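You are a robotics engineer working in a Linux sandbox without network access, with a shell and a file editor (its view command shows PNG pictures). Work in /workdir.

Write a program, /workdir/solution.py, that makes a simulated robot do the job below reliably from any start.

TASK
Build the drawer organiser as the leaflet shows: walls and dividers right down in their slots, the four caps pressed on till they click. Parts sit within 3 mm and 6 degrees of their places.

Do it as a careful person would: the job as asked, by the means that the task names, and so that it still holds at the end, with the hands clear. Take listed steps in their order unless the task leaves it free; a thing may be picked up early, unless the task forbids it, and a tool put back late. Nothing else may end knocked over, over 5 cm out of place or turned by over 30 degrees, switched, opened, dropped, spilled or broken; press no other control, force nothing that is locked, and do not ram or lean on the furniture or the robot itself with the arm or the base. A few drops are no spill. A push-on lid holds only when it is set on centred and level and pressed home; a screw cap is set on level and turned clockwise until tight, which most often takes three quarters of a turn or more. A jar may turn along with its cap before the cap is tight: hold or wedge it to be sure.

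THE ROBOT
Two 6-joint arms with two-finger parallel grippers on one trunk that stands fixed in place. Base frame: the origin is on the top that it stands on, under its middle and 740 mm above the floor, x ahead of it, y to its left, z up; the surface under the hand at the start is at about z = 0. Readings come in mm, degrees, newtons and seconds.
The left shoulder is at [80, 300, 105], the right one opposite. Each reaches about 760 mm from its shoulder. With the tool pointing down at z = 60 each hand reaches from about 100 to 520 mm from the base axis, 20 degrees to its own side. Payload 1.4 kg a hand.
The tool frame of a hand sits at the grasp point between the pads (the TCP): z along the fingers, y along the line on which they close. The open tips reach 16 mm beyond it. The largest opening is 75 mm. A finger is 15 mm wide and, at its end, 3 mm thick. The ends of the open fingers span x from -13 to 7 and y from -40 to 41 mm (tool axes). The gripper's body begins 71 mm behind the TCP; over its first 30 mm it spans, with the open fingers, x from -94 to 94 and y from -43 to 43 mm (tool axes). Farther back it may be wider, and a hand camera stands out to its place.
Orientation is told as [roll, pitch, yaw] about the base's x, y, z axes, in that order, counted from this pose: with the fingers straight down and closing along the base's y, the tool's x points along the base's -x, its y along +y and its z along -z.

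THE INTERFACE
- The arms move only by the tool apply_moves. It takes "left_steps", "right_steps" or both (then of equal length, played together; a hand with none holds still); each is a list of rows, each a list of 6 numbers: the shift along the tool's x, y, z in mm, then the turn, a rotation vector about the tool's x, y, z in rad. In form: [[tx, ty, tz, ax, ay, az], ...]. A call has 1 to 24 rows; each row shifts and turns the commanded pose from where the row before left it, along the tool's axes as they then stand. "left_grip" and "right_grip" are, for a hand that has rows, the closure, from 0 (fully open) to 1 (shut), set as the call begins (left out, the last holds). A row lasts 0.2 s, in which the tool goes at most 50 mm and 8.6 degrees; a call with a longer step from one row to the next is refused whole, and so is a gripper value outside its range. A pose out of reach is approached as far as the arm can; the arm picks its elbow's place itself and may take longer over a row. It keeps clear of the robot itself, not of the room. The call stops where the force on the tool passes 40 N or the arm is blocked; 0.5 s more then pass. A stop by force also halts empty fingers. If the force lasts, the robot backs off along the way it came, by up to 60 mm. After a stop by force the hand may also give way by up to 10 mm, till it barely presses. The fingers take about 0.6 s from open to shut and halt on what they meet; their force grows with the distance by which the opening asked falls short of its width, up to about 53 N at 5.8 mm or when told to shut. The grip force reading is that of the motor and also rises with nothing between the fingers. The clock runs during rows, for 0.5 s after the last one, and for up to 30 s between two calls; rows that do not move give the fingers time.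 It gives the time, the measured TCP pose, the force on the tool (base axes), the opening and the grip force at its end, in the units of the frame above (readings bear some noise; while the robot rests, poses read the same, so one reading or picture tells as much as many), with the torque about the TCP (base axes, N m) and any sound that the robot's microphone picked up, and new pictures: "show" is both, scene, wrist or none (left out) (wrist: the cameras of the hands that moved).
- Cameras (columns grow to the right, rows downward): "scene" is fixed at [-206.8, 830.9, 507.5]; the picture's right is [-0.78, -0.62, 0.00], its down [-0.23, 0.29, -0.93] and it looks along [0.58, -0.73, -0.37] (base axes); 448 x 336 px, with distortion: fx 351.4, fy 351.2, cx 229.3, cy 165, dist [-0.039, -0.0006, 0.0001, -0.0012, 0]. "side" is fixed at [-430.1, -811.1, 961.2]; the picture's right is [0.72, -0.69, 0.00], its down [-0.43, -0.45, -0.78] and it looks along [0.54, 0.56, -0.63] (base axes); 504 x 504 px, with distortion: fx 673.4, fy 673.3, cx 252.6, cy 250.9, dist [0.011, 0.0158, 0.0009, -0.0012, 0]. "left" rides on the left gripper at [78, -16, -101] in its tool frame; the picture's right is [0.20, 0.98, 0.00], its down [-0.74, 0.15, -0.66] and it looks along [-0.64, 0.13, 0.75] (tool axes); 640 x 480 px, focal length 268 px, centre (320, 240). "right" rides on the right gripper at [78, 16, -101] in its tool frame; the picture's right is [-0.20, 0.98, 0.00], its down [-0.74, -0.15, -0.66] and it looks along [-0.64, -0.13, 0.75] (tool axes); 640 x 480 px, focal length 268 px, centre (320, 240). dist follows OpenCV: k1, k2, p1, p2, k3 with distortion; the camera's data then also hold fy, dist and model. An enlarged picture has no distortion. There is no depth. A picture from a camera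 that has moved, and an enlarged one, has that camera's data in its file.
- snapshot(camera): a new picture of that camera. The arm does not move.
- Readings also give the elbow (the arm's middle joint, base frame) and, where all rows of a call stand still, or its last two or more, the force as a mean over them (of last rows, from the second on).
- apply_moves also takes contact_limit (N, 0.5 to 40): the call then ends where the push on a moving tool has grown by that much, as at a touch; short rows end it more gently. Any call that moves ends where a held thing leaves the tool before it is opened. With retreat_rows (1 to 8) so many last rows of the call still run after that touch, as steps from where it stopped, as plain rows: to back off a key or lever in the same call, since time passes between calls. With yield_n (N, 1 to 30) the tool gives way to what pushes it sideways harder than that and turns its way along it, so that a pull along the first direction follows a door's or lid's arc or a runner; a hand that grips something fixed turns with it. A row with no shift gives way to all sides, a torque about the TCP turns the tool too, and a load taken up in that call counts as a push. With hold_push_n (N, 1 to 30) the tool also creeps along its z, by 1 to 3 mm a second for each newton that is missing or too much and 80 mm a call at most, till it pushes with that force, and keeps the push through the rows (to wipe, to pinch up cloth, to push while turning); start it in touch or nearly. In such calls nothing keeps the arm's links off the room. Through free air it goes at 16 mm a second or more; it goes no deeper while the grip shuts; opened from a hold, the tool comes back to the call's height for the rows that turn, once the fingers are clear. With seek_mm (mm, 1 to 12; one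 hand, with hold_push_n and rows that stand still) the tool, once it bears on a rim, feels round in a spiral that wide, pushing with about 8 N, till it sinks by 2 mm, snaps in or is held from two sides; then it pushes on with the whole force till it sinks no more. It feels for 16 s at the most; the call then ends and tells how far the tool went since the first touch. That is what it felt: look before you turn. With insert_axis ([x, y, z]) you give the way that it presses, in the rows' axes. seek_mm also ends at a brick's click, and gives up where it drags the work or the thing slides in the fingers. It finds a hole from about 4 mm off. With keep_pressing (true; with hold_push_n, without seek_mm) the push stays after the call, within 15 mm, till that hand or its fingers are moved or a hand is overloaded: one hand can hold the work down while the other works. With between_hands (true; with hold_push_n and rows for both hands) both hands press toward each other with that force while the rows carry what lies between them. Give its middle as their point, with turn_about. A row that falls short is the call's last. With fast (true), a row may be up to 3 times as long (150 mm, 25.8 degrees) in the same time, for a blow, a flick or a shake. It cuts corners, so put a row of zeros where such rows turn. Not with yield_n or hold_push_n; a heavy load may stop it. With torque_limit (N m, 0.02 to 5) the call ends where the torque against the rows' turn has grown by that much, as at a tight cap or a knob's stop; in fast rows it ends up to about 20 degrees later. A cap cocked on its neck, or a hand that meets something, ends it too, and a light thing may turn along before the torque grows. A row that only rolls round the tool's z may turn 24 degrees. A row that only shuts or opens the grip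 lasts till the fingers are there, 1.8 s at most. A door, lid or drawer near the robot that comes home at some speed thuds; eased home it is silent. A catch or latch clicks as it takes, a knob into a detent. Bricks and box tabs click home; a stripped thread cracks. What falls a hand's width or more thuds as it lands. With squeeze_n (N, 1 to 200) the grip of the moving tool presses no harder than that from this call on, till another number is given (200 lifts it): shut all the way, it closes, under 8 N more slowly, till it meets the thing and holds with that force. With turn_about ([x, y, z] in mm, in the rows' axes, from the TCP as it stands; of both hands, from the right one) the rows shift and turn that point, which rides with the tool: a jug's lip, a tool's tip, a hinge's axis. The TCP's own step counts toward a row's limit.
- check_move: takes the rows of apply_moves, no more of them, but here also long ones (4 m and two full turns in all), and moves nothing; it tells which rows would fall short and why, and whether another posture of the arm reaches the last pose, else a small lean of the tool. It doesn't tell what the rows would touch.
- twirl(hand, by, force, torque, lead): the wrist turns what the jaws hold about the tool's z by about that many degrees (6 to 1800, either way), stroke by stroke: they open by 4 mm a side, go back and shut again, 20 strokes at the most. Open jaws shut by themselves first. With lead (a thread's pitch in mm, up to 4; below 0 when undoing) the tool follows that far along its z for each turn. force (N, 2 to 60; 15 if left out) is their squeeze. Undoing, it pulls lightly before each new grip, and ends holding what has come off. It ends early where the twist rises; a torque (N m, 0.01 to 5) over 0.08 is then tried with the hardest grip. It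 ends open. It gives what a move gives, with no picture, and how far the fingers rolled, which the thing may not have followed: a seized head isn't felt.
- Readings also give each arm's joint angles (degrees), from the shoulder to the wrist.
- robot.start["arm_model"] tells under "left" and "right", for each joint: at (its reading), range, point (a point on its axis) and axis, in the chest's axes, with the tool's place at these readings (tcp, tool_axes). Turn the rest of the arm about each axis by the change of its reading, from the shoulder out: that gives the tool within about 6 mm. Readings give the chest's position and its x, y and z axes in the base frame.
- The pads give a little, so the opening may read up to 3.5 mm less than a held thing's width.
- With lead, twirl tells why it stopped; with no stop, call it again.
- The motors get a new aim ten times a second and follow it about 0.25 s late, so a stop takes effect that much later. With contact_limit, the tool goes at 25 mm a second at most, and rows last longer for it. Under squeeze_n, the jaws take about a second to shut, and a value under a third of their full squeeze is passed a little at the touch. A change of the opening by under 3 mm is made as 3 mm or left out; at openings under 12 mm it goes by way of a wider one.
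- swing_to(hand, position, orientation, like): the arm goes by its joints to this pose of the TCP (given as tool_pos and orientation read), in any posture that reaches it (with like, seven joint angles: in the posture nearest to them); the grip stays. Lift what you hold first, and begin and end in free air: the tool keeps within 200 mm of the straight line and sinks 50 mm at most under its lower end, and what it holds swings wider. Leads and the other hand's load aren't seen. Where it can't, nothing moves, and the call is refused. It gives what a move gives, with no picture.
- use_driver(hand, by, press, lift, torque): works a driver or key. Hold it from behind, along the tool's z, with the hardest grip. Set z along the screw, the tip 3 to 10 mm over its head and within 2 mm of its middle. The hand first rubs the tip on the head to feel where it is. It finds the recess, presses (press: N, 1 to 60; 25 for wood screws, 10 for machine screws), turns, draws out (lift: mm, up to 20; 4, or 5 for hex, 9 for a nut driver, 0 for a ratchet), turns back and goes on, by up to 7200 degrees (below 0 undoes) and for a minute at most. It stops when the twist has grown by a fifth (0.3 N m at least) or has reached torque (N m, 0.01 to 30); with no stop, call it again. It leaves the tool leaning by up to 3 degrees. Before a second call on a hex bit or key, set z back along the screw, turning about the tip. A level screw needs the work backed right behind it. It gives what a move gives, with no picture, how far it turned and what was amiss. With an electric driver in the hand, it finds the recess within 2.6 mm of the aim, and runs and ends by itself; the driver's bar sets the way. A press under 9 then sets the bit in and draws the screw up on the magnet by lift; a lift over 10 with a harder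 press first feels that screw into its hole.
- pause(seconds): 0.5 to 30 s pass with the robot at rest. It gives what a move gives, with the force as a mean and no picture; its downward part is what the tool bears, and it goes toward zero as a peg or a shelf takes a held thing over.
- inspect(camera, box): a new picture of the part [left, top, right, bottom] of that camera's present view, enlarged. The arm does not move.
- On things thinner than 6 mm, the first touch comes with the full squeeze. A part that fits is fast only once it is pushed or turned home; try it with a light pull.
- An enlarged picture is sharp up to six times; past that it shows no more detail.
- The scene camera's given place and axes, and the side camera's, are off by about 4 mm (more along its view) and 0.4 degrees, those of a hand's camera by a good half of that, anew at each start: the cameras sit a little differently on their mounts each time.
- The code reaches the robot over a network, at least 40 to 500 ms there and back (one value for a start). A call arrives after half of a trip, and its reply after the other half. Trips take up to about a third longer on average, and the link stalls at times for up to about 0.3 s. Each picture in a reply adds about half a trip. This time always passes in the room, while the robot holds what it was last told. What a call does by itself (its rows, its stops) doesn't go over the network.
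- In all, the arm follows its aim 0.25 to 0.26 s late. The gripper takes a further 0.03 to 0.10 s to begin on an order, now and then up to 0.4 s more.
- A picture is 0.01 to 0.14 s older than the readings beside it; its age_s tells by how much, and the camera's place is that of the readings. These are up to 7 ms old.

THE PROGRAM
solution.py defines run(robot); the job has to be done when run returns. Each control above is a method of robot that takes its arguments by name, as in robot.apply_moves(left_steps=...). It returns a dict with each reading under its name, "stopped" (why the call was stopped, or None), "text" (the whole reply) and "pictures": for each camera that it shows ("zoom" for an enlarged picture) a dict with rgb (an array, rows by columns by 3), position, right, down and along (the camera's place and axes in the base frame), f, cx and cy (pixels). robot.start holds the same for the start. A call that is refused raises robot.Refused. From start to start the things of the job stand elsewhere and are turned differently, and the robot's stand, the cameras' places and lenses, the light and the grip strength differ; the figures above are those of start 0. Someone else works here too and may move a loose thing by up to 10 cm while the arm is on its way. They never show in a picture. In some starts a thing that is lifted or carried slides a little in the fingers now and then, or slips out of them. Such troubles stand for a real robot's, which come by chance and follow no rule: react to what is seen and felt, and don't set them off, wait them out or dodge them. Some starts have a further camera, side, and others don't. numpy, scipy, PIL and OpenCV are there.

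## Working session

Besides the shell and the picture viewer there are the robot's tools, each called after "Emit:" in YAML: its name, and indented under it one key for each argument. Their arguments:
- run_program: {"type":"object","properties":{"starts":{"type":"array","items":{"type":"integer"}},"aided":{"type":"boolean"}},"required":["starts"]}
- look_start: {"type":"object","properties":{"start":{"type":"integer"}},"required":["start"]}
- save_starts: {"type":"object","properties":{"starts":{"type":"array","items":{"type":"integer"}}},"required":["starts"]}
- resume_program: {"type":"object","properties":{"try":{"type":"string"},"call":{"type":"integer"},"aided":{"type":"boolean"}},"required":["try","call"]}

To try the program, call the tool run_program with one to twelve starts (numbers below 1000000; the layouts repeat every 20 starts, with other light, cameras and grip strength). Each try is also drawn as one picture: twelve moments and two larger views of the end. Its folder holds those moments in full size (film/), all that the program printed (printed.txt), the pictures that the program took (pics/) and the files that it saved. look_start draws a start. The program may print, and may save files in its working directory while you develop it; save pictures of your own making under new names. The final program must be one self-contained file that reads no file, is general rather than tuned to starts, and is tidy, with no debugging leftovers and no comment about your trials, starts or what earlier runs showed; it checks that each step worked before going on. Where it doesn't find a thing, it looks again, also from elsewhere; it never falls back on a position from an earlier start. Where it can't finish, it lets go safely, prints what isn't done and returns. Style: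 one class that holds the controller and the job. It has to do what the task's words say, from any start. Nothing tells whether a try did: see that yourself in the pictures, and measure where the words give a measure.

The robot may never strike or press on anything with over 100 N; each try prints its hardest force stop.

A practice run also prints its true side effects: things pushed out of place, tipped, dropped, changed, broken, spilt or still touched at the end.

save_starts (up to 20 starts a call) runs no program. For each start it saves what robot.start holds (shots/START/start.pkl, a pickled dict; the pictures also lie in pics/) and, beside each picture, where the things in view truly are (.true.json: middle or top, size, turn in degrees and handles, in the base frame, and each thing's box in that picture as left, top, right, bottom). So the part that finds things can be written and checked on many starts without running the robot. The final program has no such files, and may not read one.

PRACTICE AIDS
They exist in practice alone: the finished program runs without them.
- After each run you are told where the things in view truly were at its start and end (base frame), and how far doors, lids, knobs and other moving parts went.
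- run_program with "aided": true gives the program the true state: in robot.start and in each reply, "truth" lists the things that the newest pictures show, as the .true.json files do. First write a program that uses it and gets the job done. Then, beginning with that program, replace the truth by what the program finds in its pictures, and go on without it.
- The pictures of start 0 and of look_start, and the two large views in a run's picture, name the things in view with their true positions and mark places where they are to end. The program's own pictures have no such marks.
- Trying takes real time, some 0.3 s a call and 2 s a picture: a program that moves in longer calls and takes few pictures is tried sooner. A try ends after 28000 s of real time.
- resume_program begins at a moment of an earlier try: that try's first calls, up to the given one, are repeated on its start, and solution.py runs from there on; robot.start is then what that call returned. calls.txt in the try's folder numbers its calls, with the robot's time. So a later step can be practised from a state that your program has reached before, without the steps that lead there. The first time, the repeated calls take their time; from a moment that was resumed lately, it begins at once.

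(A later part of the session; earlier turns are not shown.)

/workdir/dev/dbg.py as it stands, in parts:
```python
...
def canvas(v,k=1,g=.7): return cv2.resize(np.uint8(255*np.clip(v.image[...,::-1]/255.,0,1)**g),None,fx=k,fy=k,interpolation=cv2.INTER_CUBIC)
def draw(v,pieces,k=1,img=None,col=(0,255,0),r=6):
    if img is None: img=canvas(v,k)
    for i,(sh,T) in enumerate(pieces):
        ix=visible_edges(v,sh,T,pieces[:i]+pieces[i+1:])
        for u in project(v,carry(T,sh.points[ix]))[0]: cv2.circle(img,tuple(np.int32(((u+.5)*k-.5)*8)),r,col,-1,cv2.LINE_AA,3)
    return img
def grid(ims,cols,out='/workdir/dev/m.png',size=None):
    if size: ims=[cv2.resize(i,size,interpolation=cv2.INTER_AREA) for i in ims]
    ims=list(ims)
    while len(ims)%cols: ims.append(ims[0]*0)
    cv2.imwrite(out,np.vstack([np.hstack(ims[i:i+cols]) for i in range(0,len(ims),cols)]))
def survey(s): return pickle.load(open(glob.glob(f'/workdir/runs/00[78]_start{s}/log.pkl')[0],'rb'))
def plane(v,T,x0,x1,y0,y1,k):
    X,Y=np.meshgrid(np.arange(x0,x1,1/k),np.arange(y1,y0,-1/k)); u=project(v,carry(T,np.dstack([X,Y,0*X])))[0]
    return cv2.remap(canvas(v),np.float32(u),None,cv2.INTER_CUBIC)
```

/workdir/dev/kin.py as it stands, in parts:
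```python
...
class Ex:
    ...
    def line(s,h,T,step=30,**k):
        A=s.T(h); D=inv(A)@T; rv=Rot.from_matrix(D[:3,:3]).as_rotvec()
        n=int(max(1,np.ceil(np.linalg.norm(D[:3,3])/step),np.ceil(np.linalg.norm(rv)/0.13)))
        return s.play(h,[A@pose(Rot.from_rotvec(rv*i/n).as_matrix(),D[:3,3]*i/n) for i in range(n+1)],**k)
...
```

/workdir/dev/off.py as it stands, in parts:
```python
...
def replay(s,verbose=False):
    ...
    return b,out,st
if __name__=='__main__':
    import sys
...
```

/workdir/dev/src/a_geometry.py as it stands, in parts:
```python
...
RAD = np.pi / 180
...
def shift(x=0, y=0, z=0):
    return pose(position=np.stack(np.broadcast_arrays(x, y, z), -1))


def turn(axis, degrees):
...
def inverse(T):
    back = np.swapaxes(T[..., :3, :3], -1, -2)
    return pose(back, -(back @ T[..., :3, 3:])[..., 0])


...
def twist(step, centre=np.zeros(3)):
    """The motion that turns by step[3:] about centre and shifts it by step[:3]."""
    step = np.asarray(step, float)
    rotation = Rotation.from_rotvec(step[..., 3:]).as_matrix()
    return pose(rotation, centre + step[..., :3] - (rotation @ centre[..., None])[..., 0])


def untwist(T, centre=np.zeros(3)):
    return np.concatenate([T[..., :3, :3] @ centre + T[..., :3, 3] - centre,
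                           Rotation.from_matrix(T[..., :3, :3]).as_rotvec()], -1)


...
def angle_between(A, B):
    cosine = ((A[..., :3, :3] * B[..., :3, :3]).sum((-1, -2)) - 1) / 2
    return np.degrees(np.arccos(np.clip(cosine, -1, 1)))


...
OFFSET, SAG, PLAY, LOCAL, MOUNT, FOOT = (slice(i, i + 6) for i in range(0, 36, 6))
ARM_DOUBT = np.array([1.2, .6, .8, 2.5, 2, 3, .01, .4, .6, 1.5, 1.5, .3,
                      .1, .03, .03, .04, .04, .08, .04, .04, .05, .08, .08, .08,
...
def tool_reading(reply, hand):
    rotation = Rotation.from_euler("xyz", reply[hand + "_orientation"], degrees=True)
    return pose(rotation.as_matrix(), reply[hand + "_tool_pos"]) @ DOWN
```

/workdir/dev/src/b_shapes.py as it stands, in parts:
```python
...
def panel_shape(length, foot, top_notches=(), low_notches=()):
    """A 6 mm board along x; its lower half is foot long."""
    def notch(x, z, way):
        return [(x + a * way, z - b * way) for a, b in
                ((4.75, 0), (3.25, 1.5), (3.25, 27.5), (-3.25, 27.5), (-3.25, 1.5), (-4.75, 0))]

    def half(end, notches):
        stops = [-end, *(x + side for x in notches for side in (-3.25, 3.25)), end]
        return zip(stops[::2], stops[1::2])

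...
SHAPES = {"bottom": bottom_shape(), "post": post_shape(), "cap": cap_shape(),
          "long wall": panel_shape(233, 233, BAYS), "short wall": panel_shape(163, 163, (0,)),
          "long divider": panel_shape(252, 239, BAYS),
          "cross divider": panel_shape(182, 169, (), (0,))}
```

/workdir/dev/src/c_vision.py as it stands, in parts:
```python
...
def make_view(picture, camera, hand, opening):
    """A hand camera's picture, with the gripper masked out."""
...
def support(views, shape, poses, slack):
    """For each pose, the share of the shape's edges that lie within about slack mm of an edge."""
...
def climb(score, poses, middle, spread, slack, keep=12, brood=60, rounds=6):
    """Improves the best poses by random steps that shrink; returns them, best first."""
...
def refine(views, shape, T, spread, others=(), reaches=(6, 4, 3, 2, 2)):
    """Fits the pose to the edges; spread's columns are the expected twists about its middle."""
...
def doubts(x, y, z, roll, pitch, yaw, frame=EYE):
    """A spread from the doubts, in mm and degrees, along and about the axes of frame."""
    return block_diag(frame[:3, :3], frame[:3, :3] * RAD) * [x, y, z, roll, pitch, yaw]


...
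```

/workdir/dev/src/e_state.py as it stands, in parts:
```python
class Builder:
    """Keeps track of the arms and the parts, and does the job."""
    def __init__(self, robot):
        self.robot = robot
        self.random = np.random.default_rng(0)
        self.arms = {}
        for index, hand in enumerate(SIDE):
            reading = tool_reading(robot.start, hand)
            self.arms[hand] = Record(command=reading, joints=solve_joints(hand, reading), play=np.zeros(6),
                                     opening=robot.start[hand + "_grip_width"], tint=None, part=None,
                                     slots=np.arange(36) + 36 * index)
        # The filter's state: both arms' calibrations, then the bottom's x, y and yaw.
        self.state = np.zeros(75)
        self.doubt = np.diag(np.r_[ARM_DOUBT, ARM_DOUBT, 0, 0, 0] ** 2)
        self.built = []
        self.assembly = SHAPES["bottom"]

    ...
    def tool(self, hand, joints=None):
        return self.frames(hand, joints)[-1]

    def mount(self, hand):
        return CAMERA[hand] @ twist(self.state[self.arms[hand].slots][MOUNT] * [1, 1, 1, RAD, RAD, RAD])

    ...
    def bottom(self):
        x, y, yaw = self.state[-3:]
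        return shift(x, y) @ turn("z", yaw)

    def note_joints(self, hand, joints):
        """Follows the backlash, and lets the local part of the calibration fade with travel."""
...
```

```bash
cd /workdir/dev; export OMP_NUM_THREADS=1 OPENBLAS_NUM_THREADS=1; sed -i 's/.01, .4, .6, 1.5, 1.5, .3,/.01, .5, .4, 1.5, 2.2, .3,/' src/a_geometry.py
python3 - <<'E'
s=open('off.py').read()
import re
s=re.sub(r"        c=p\['pic'\]; b.note_joints.*\n","",s)
s=s.replace("if __name__","""KIND={'long organiser wall':'long wall','short organiser wall':'short wall','corner post':'post','post cap':'cap','organiser bottom':'bottom'}
def truth_parts(b,truth):
    out=[]
    for t in truth:
        k=KIND.get(t['name'],t['name'])
        if k in SHAPES: out.append((k,shift(*t['centre'])@turn('z',t['yaw'])@shift(*-SHAPES[k].middle),t))
    B=[T for k,T,t in out if k=='bottom'][0]; B=min((B,B@turn('z',180)),key=lambda T:angle_between(T,b.bottom())); G=b.bottom()@inverse(B)
    return [(k,G@T,t) for k,T,t in out]
def loaded(s):
    f=f'/tmp/loaded{s}.pkl'
    if os.path.exists(f):
        state,doubt,poses=pickle.load(open(f,'rb')); log,pics=survey(s); st=pickle.load(open(f'/workdir/shots/{s%20}/start.pkl','rb'))
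        b=Builder(Record(start=st)); b.state=state; b.doubt=doubt; out=[make_view(p['pic'],T,p['cam'],75) for p,T in zip(pics,poses)]
    else:
        b,out,st=replay(s); b.state[18:24]=0; b.state[54:60]=0
        for v in out: b.arms[v.hand].play=v.play; v.pose=b.tool(v.hand,v.joints)@b.mount(v.hand)
        pickle.dump((b.state,b.doubt,[v.pose for v in out]),open(f,'wb'))
    import json
    return b,out,truth_parts(b,json.load(open(f'/workdir/shots/{s%20}/pics/000_scene.true.json'))['things'])
if __name__""")
open('off.py','w').write(s)
E
cat > t.py <<'E'
from off import *
def ruled(im,x0,y1,k,step=20):
    for x in range(-400,400,step):
        u=int((x-x0)*k); cv2.line(im,(u,0),(u,8),(0,255,255)); cv2.putText(im,str(x),(u-12,20),0,.35,(0,255,255))
        u=int((y1-x)*k); cv2.line(im,(0,u),(8,u),(0,255,255)); cv2.putText(im,str(x),(10,u+4),0,.35,(0,255,255))
    return im
ims=[]
for s in (20,32):
    b,vs,tp=loaded(s); P=[]
    for k,T,t in tp:
        if 'wall' in k or 'div' in k:
            V=[v for v in vs if v.hand==('left' if 'long' in k else 'right')]; o=[(SHAPES[a],c) for a,c,_ in tp if c is not T]
            T1=climb(lambda p,sl:support(V,SHAPES[k],p,sl),twist(b.random.normal(size=(300,6))@doubts(4,4,0,0,0,1).T,T[:3,3])@T,SHAPES[k].middle,doubts(2,2,.3,0,0,.5),2)[0][0]
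            f=refine(V,SHAPES[k],T1,doubts(2,2,1,1,.3,1,T),o); P.append((k,f.pose,f.quality))
    L=[T for k,T,q in P if k=='long wall'][1]; R=[T for k,T,q in P if k=='cross divider'][0]
    for k,T,q in P: d=untwist(inverse(L if 'long' in k else R)@T); d[3:]/=RAD; print(k,'%.2f'%q,d,T[2,3].round(1))
    L=shift(*L[:2,3])@turn('z',np.degrees(np.arctan2(L[1,0],L[0,0]))); R=shift(*R[:2,3])@turn('z',np.degrees(np.arctan2(R[1,0],R[0,0])))
    ims+=[ruled(plane(vs[1],L@shift(z=9),-170,170,-100,240,2),-170,240,2),ruled(plane(vs[1],L@shift(z=18),-170,170,-100,240,2),-170,240,2),ruled(plane(vs[14],R@shift(z=9),-170,170,-170,170,2),-170,170,2)]
grid(ims,3)
E
python3 t.py
```

```text
long wall 0.59 [  8.63 -46.19  -0.44  -0.36  -0.04  -0.04] 10.9
short wall 0.78 [-0.71 96.23  2.29  0.27  0.18 -0.07] 9.0
long wall 0.61 [0. 0. 0. 0. 0. 0.] 11.5
short wall 0.65 [-0.69 48.35  1.61  0.37  0.12 -0.03] 8.7
long divider 0.62 [ 9.2  46.5  -0.53  0.26 -0.52 -0.48] 10.9
cross divider 0.73 [0. 0. 0. 0. 0. 0.] 7.5
cross divider 0.76 [ -0.04 -47.98  -0.18  -0.13   0.16  -0.05] 7.8
cross divider 0.89 [ -0.34 -96.25  -0.3   -0.08   0.14   0.04] 8.1
long wall 0.59 [  8.26 -46.4    0.01  -0.39   0.09   0.1 ] 9.0
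short wall 0.82 [-0.57 95.83  2.76  0.03 -0.07  0.18] 10.7
long wall 0.65 [0. 0. 0. 0. 0. 0.] 9.0
short wall 0.75 [-0.67 48.25  1.76  0.32  0.06  0.05] 10.0
long divider 0.64 [ 0.1  46.03  0.23  0.16 -0.05  0.1 ] 9.2
cross divider 0.74 [0. 0. 0. 0. 0. 0.] 8.6
cross divider 0.75 [  0.25 -48.06  -0.28  -0.21   0.04  -0.02] 8.6
cross divider 0.76 [ -0.09 -95.58   0.29  -0.03  -0.01   0.02] 9.5
```

View /workdir/dev/m.png

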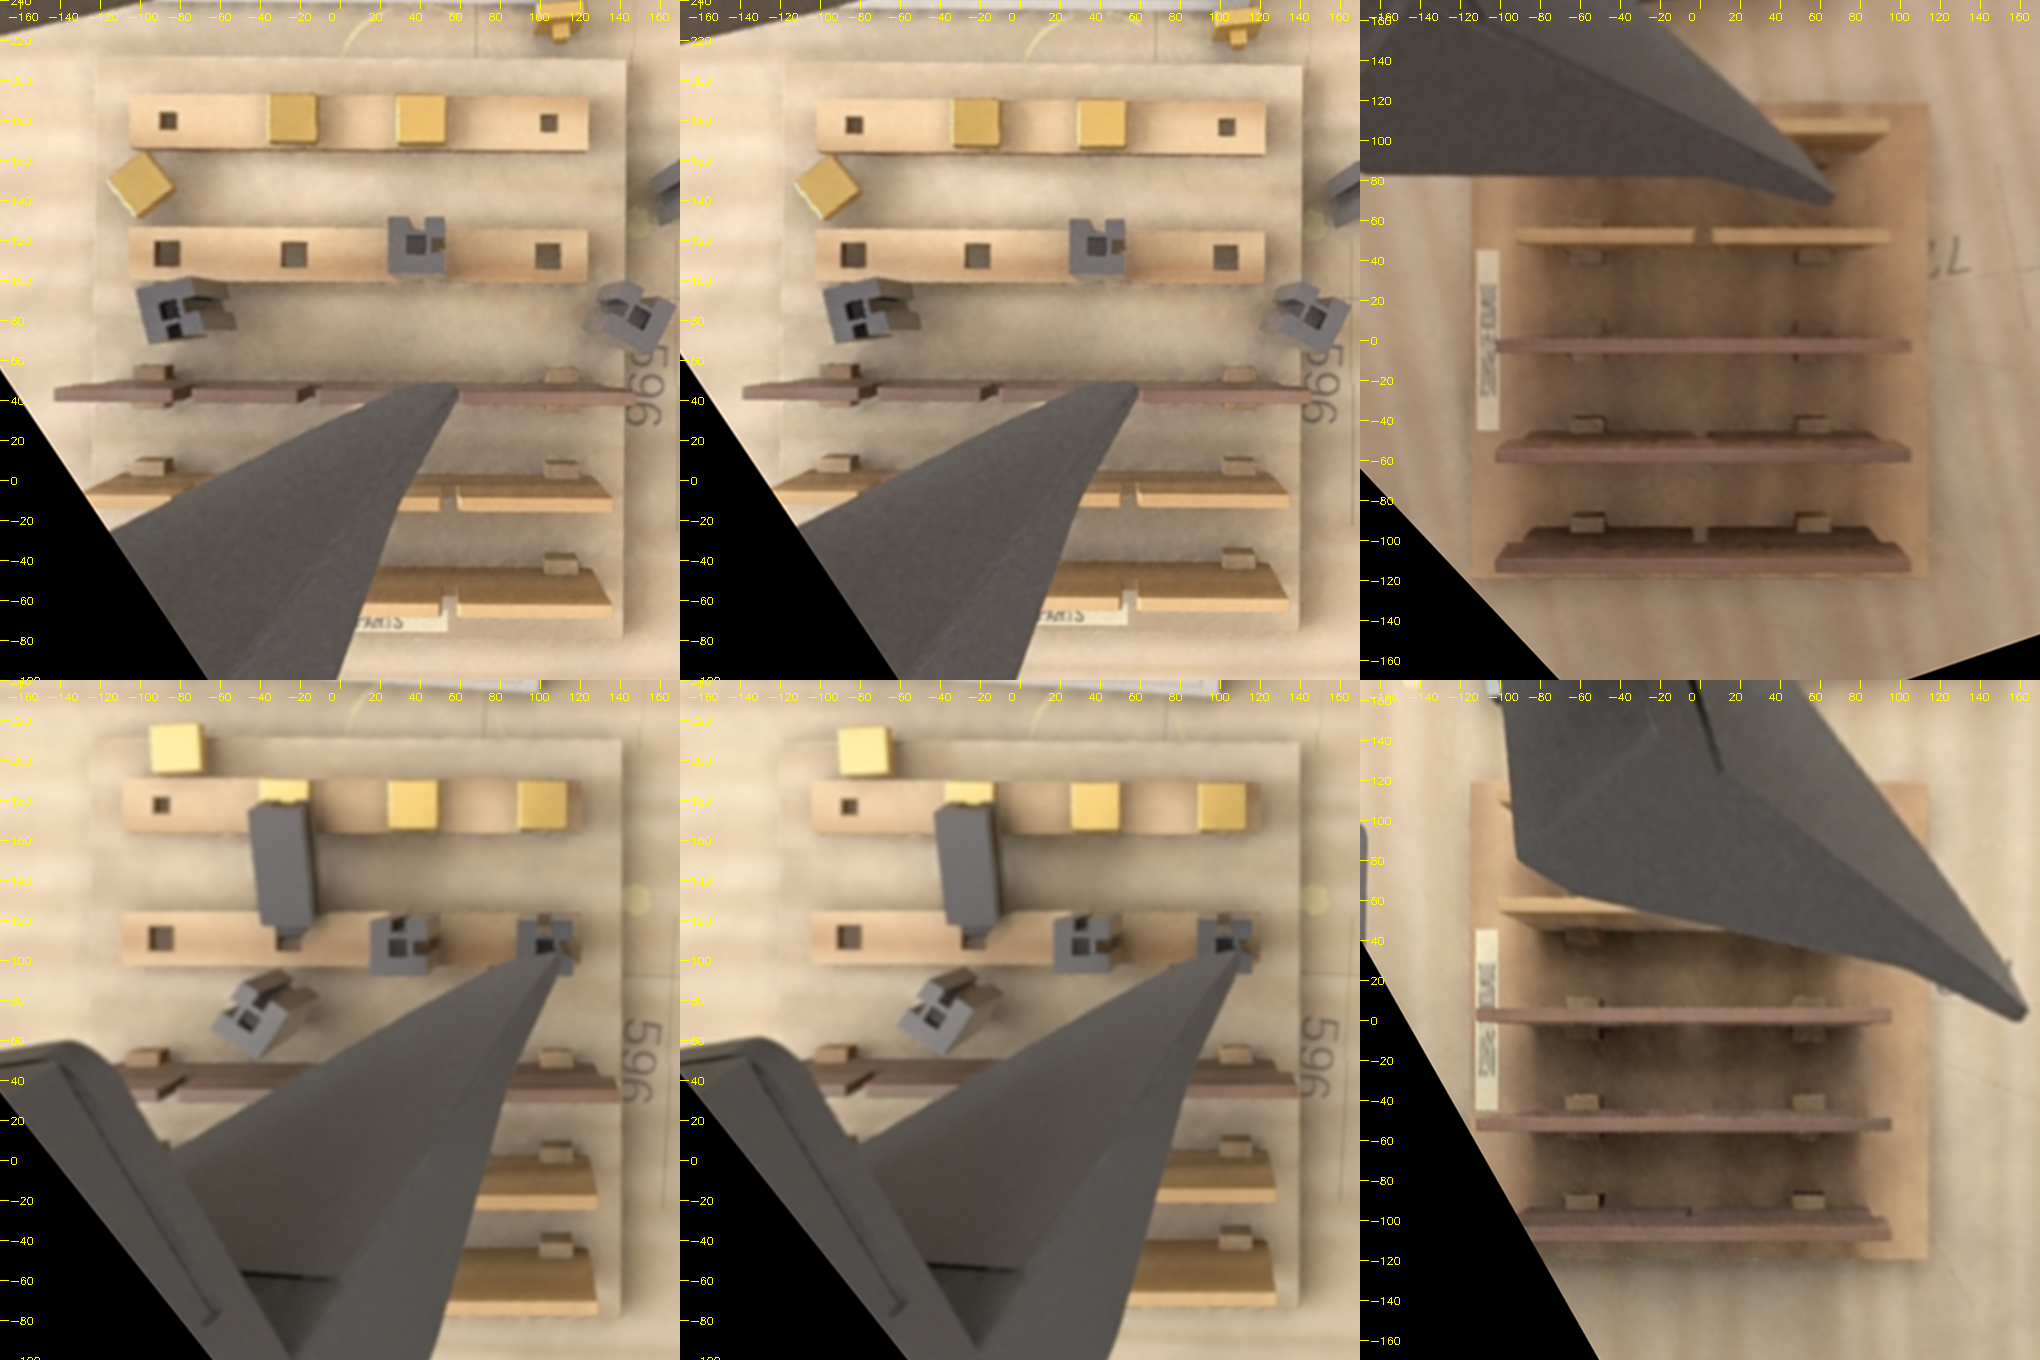

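```bash
cd /workdir/dev; export OMP_NUM_THREADS=1 OPENBLAS_NUM_THREADS=1; cat > t.py <<'E'
from off import *
def ruled(im,x0,y1,k,step=10):
    for x in range(-400,400,step):
        u=int((x-x0)*k); cv2.line(im,(u,0),(u,8),(0,255,255)); cv2.putText(im,str(x),(u-12,20),0,.35,(0,255,255))
        u=int((y1-x)*k); cv2.line(im,(0,u),(8,u),(0,255,255)); cv2.putText(im,str(x),(10,u+4),0,.35,(0,255,255))
    return im
log,pics=pickle.load(open('/workdir/runs/006_start5/log.pkl','rb')); ims=[]; rng=np.random.default_rng(0)
import json
tr=json.load(open('/workdir/shots/5/pics/000_scene.true.json'))['things']
for i,k in((12,'long wall'),(13,'long wall'),(14,'long wall'),(16,'short wall'),(17,'short wall'),(20,'cross divider'),(21,'cross divider'),(22,'cross divider'),(24,'long divider'),(25,'long divider')):
    p=pics[i]; h=p['cam']; v=make_view(p['pic'],tool_reading(p['read'],h)@CAMERA[h],h,p['read'][h+'_grip_width']); ims.append(canvas(v))
grid(ims,4,size=(480,360))
E
python3 t.py
```

```text
(no output)
```

View /workdir/dev/m.png

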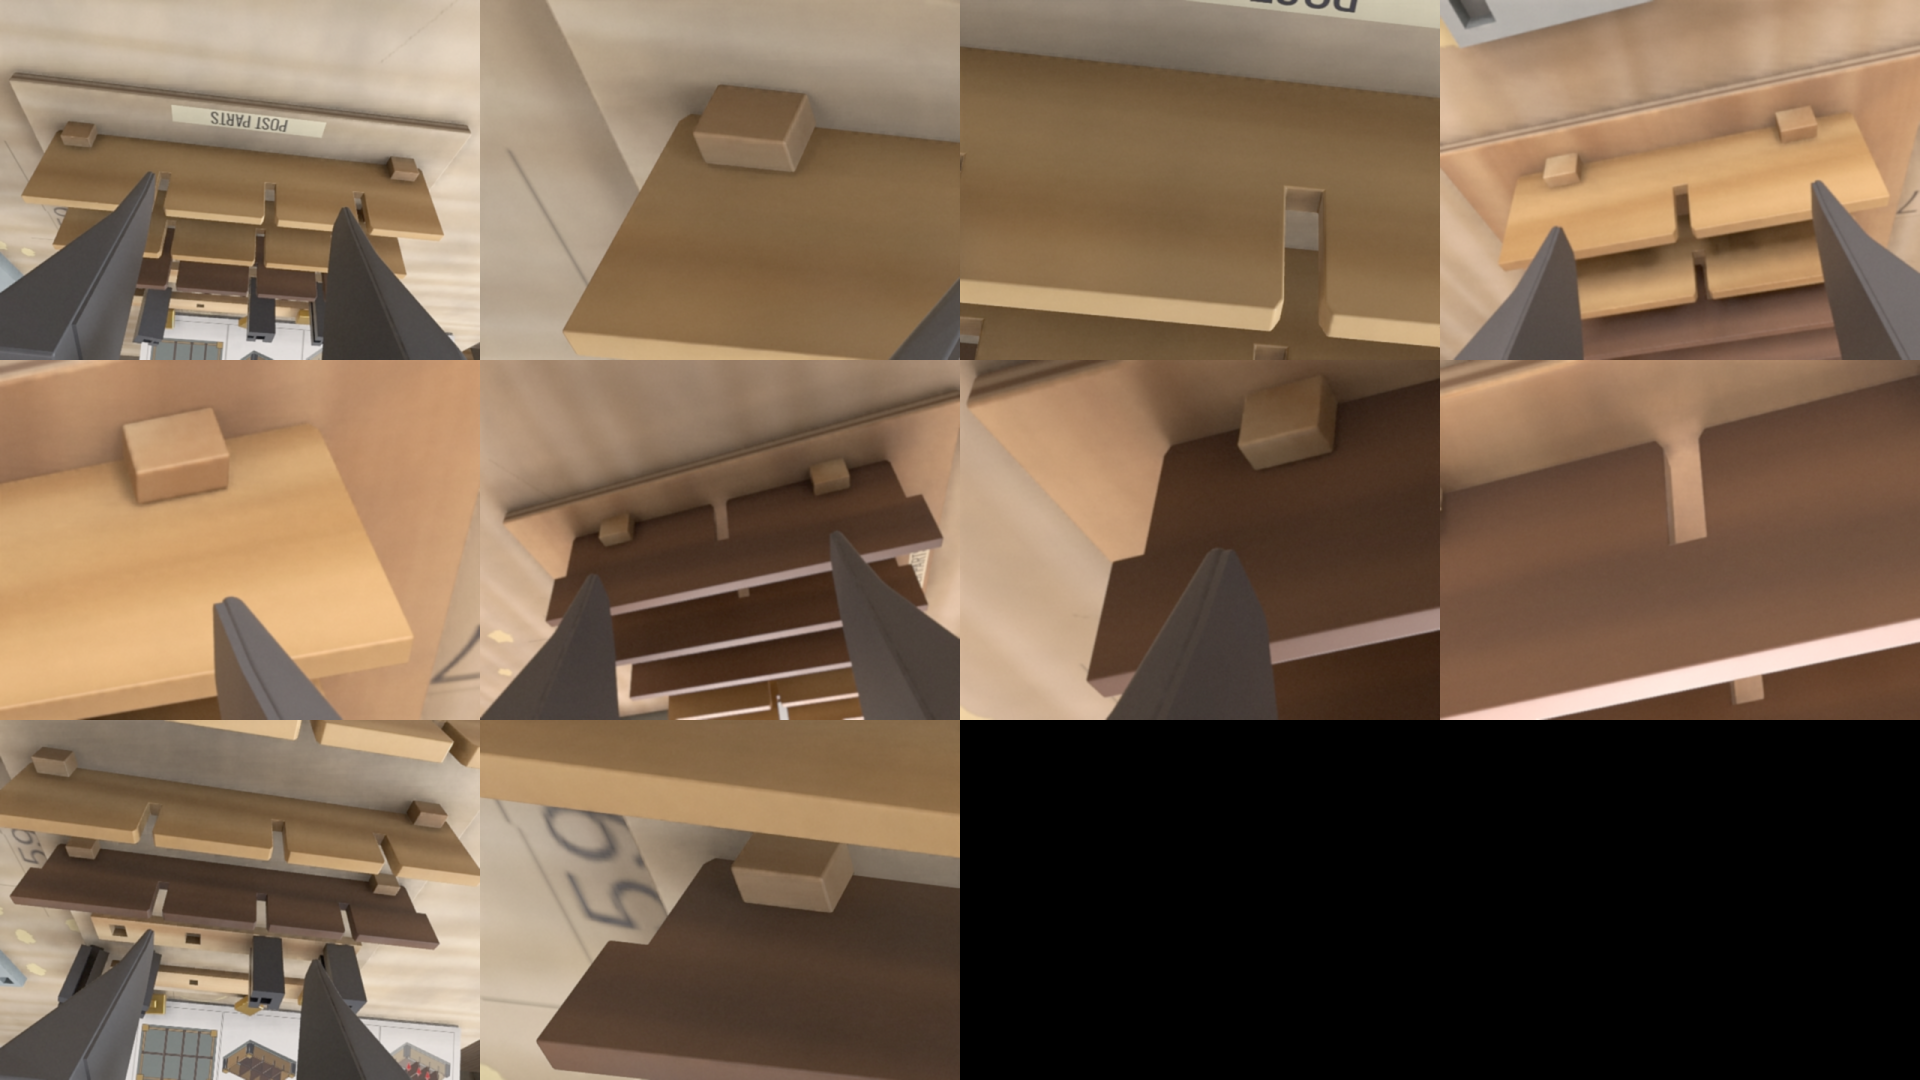

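```bash
cd /workdir/dev; export OMP_NUM_THREADS=1 OPENBLAS_NUM_THREADS=1; cat > t.py <<'E'
from off import *
def ruled(im,x0,y1,k,step=10):
    for x in range(-400,400,step):
        u=int((x-x0)*k); cv2.line(im,(u,0),(u,8),(0,255,255)); cv2.putText(im,str(x),(u-12,20),0,.35,(0,255,255))
        u=int((y1-x)*k); cv2.line(im,(0,u),(8,u),(0,255,255)); cv2.putText(im,str(x),(10,u+4),0,.35,(0,255,255))
    return im
log,pics=pickle.load(open('/workdir/runs/006_start5/log.pkl','rb')); ims=[]; rng=np.random.default_rng(0)
for i,sh,L,F,px in((12,panel_shape(233,233),233,233,[(58,130),(23,195),(443,235),(425,171)]),(24,panel_shape(252,239),252,239,[(58,125),(12,177),(439,221),(407,168)]),(16,SHAPES['short wall'],163,163,[(73,176),(60,261),(450,195),(411,112)]),(20,SHAPES['cross divider'],182,169,[(93,177),(67,256),(463,178),(408,100)])):
    p=pics[i]; h=p['cam']; v=make_view(p['pic'],EYE.copy(),h,75)
    ok,r,t=cv2.solvePnP(np.array([(-F/2,0,0),(-L/2,55,0),(L/2,55,0),(F/2,0,0)]),(np.array(px)*4/3-v.centre)/v.focal,np.eye(3),None,flags=cv2.SOLVEPNP_IPPE)
    T=twist(np.r_[t.ravel(),r.ravel()])@turn('x',-90)@shift(y=-3)
    for it in range(3): f=refine([v],sh,T,doubts(5,5,10,5,5,5),reaches=(8,6,4,3,2,2)); T=f.pose
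    print(f.quality); v.image=cv2.cvtColor(draw(v,[(sh,T)],r=3),cv2.COLOR_BGR2RGB).astype('f4')
    ims.append(ruled(plane(v,T@shift(y=3)@turn('x',90),-135,135,-8,65,3.5),-135,65,3.5))
b,vs,tp=loaded(20)
for s in range(20,32):
    b,vs,tp=loaded(s); T=[T for k,T,t in tp if k=='long wall'][0]
    ims.append(ruled(plane(vs[5],T@shift(y=-3)@turn('x',90),-135,135,-8,65,3.5),-135,65,3.5))
grid(ims[:12],2)
E
python3 t.py
```

```text
0.88644344
0.81766444
0.7669041
0.85497
```

View /workdir/dev/m.png

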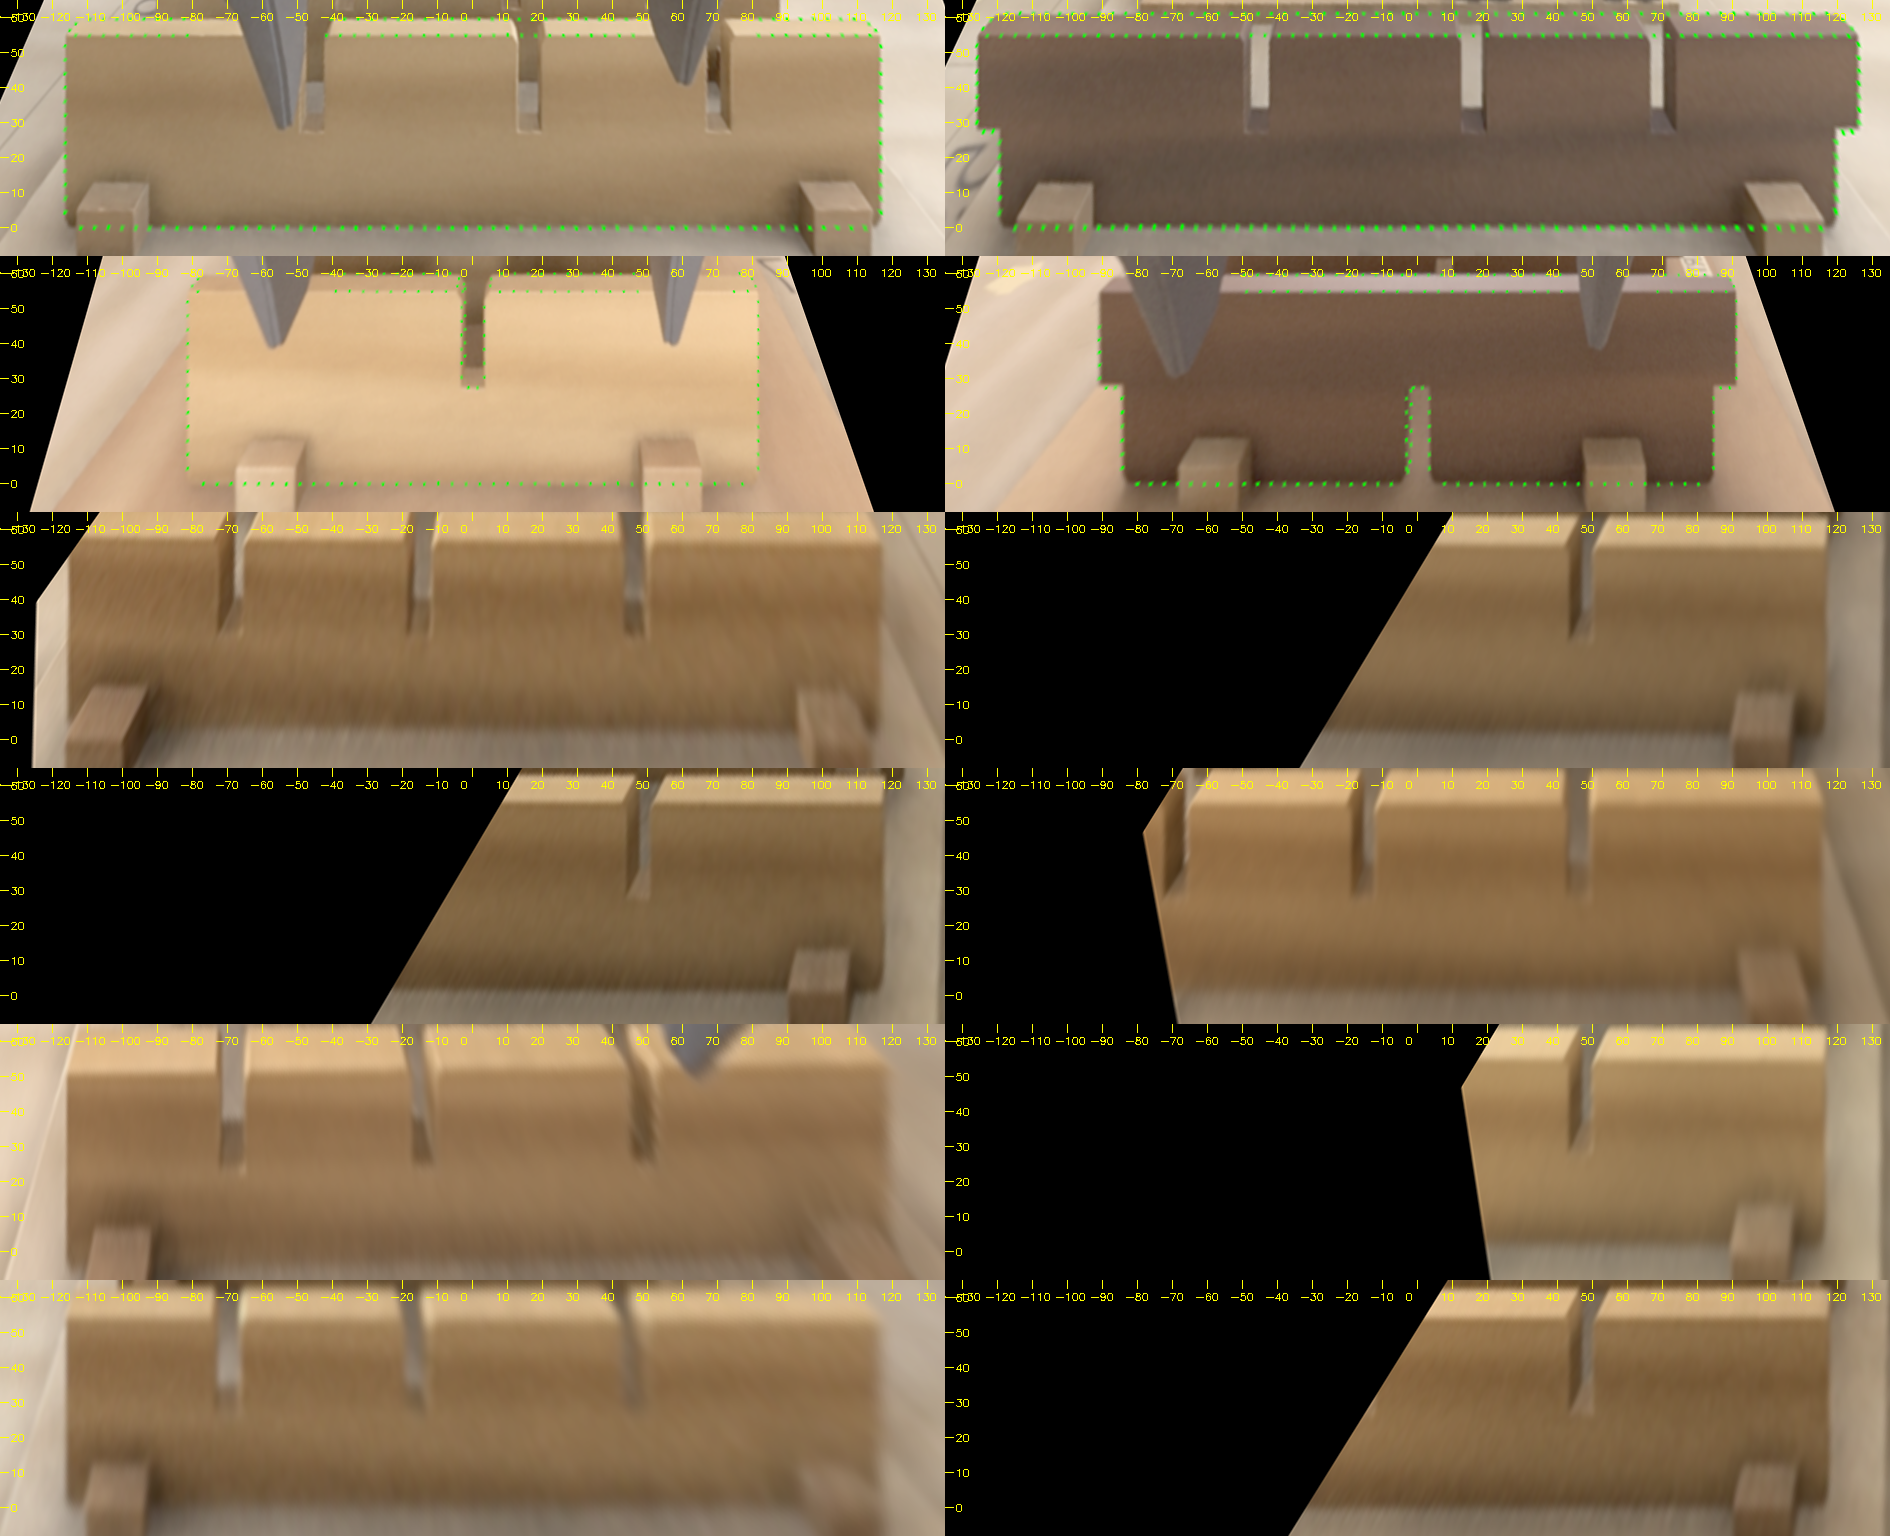

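```bash
cd /workdir/dev; export OMP_NUM_THREADS=1 OPENBLAS_NUM_THREADS=1; sed -i 's/^BAYS = .*/BAYS = (-70.2, -16, 45.8)/; s/((4.75, 0), (3.25, 1.5), (3.25, 27.5), (-3.25, 27.5), (-3.25, 1.5), (-4.75, 0))/((4.9, 0), (3.4, 1.5), (3.4, 27.5), (-3.4, 27.5), (-3.4, 1.5), (-4.9, 0))/; s/for side in (-3.25, 3.25)/for side in (-3.4, 3.4)/' src/b_shapes.py
cat > t.py <<'E'
from off import *
def ruled(im,x0,y1,k,step=50):
    for x in range(-600,600,step):
        u=int((x-x0)*k); cv2.line(im,(u,0),(u,8),(0,0,255)); cv2.putText(im,str(x),(u-12,20),0,.35,(0,0,255))
        u=int((y1-x)*k); cv2.line(im,(0,u),(8,u),(0,0,255)); cv2.putText(im,str(x),(10,u+4),0,.35,(0,0,255))
    return im
ims=[]
for s in (20,24,27,35):
    b,vs,tp=loaded(s); L=[T for k,T,t in tp if k=='long wall'][1]@shift(z=-9); print(L[:2,3],np.degrees(np.arctan2(L[1,0],L[0,0])))
    ims+=[ruled(plane(vs[i],L,-250,250,150,500,1),-250,500,1) for i in(0,7,10)]+[ruled(plane(vs[13],L@shift(x=115)@turn('z',90)@turn('x',90),100,600,-20,330,1),100,330,1)]
grid(ims,4)
E
python3 t.py
```

```text
[269.14 260.34] -89.22066612654731
[238.34 155.09] -90.95440163893531
[286.82 352.63] -90.56571054404719
[308.46 255.04] -90.50078068207888
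```

View /workdir/dev/m.png

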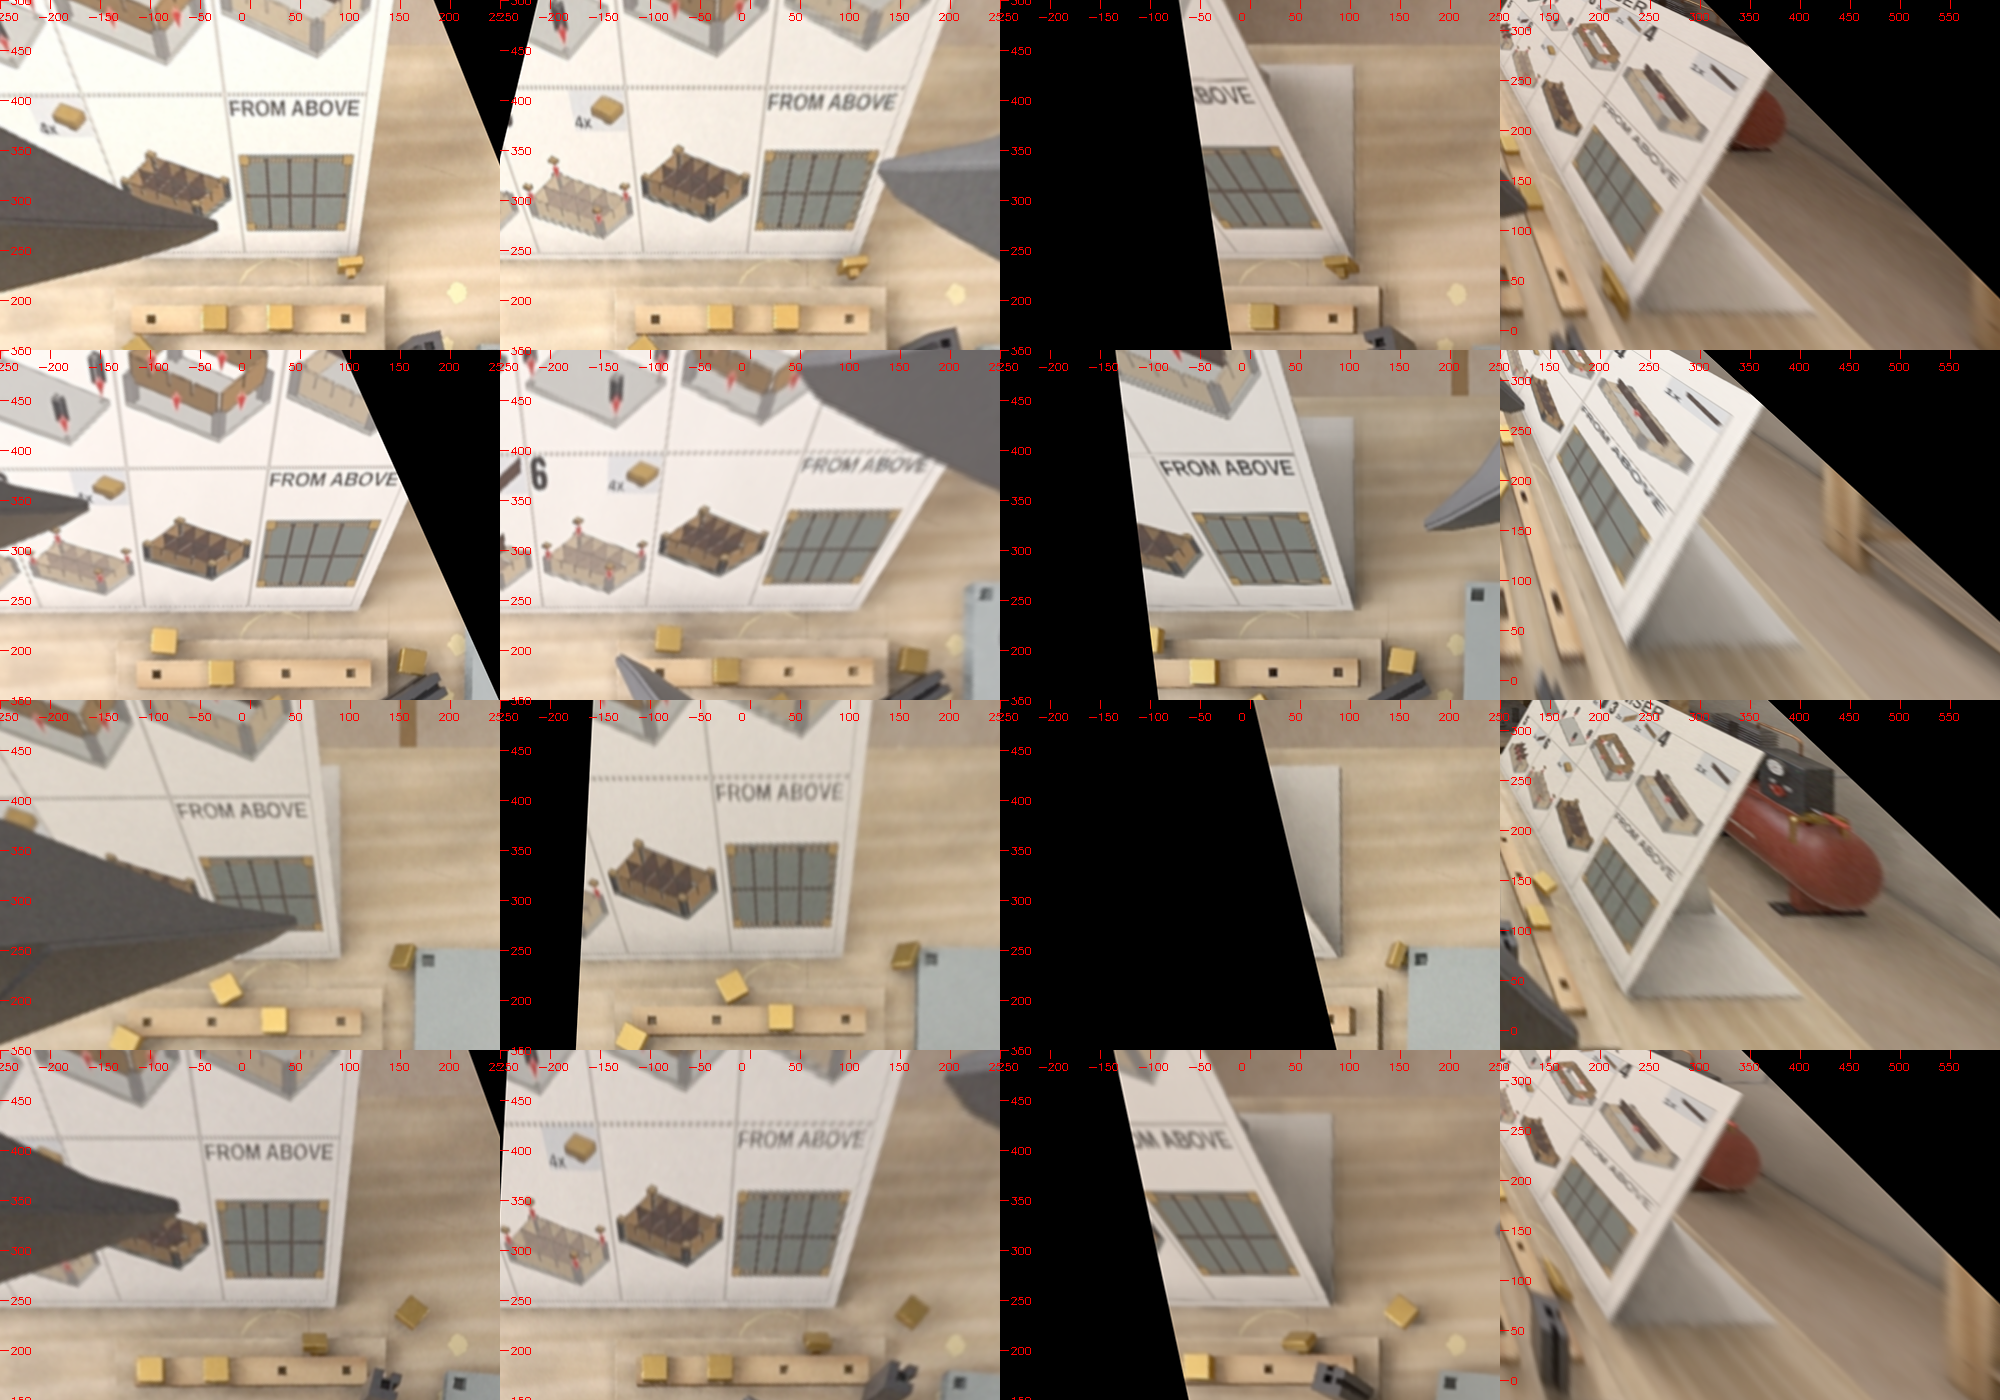

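```bash
cd /workdir/dev; export OMP_NUM_THREADS=1 OPENBLAS_NUM_THREADS=1; cat > t.py <<'E'
from off import *
def ruled(im,x0,y1,k,step=50):
    for x in range(-600,600,step):
        u=int((x-x0)*k); cv2.line(im,(u,0),(u,8),(0,0,255)); cv2.putText(im,str(x),(u-12,20),0,.35,(0,0,255))
        u=int((y1-x)*k); cv2.line(im,(0,u),(8,u),(0,0,255)); cv2.putText(im,str(x),(10,u+4),0,.35,(0,0,255))
    return im
ims=[]
for s in (20,27):
    b,vs,tp=loaded(s); L=[T for k,T,t in tp if k=='long wall'][1]@shift(z=-9)
    best=[]
    for y in np.arange(236,250,2):
      for a in np.arange(55,72,1):
        T=L@shift(y=y)@turn('x',a); A,B=[cv2.cvtColor(plane(vs[i],T,-150,50,10,200,.5),cv2.COLOR_BGR2GRAY).astype(float) for i in(0,13)]
        best.append((np.corrcoef(A.ravel(),B.ravel())[0,1],y,a))
    c,y,a=max(best); print(c,y,a)
    ims+=[ruled(plane(vs[i],L@shift(y=y)@turn('x',a),-450,150,-20,400,1),-450,400,1) for i in(0,7,13)]
grid(ims,3)
E
python3 t.py
```

```text
0.5839064662757536 248 62
0.534613140611421 248 62
```

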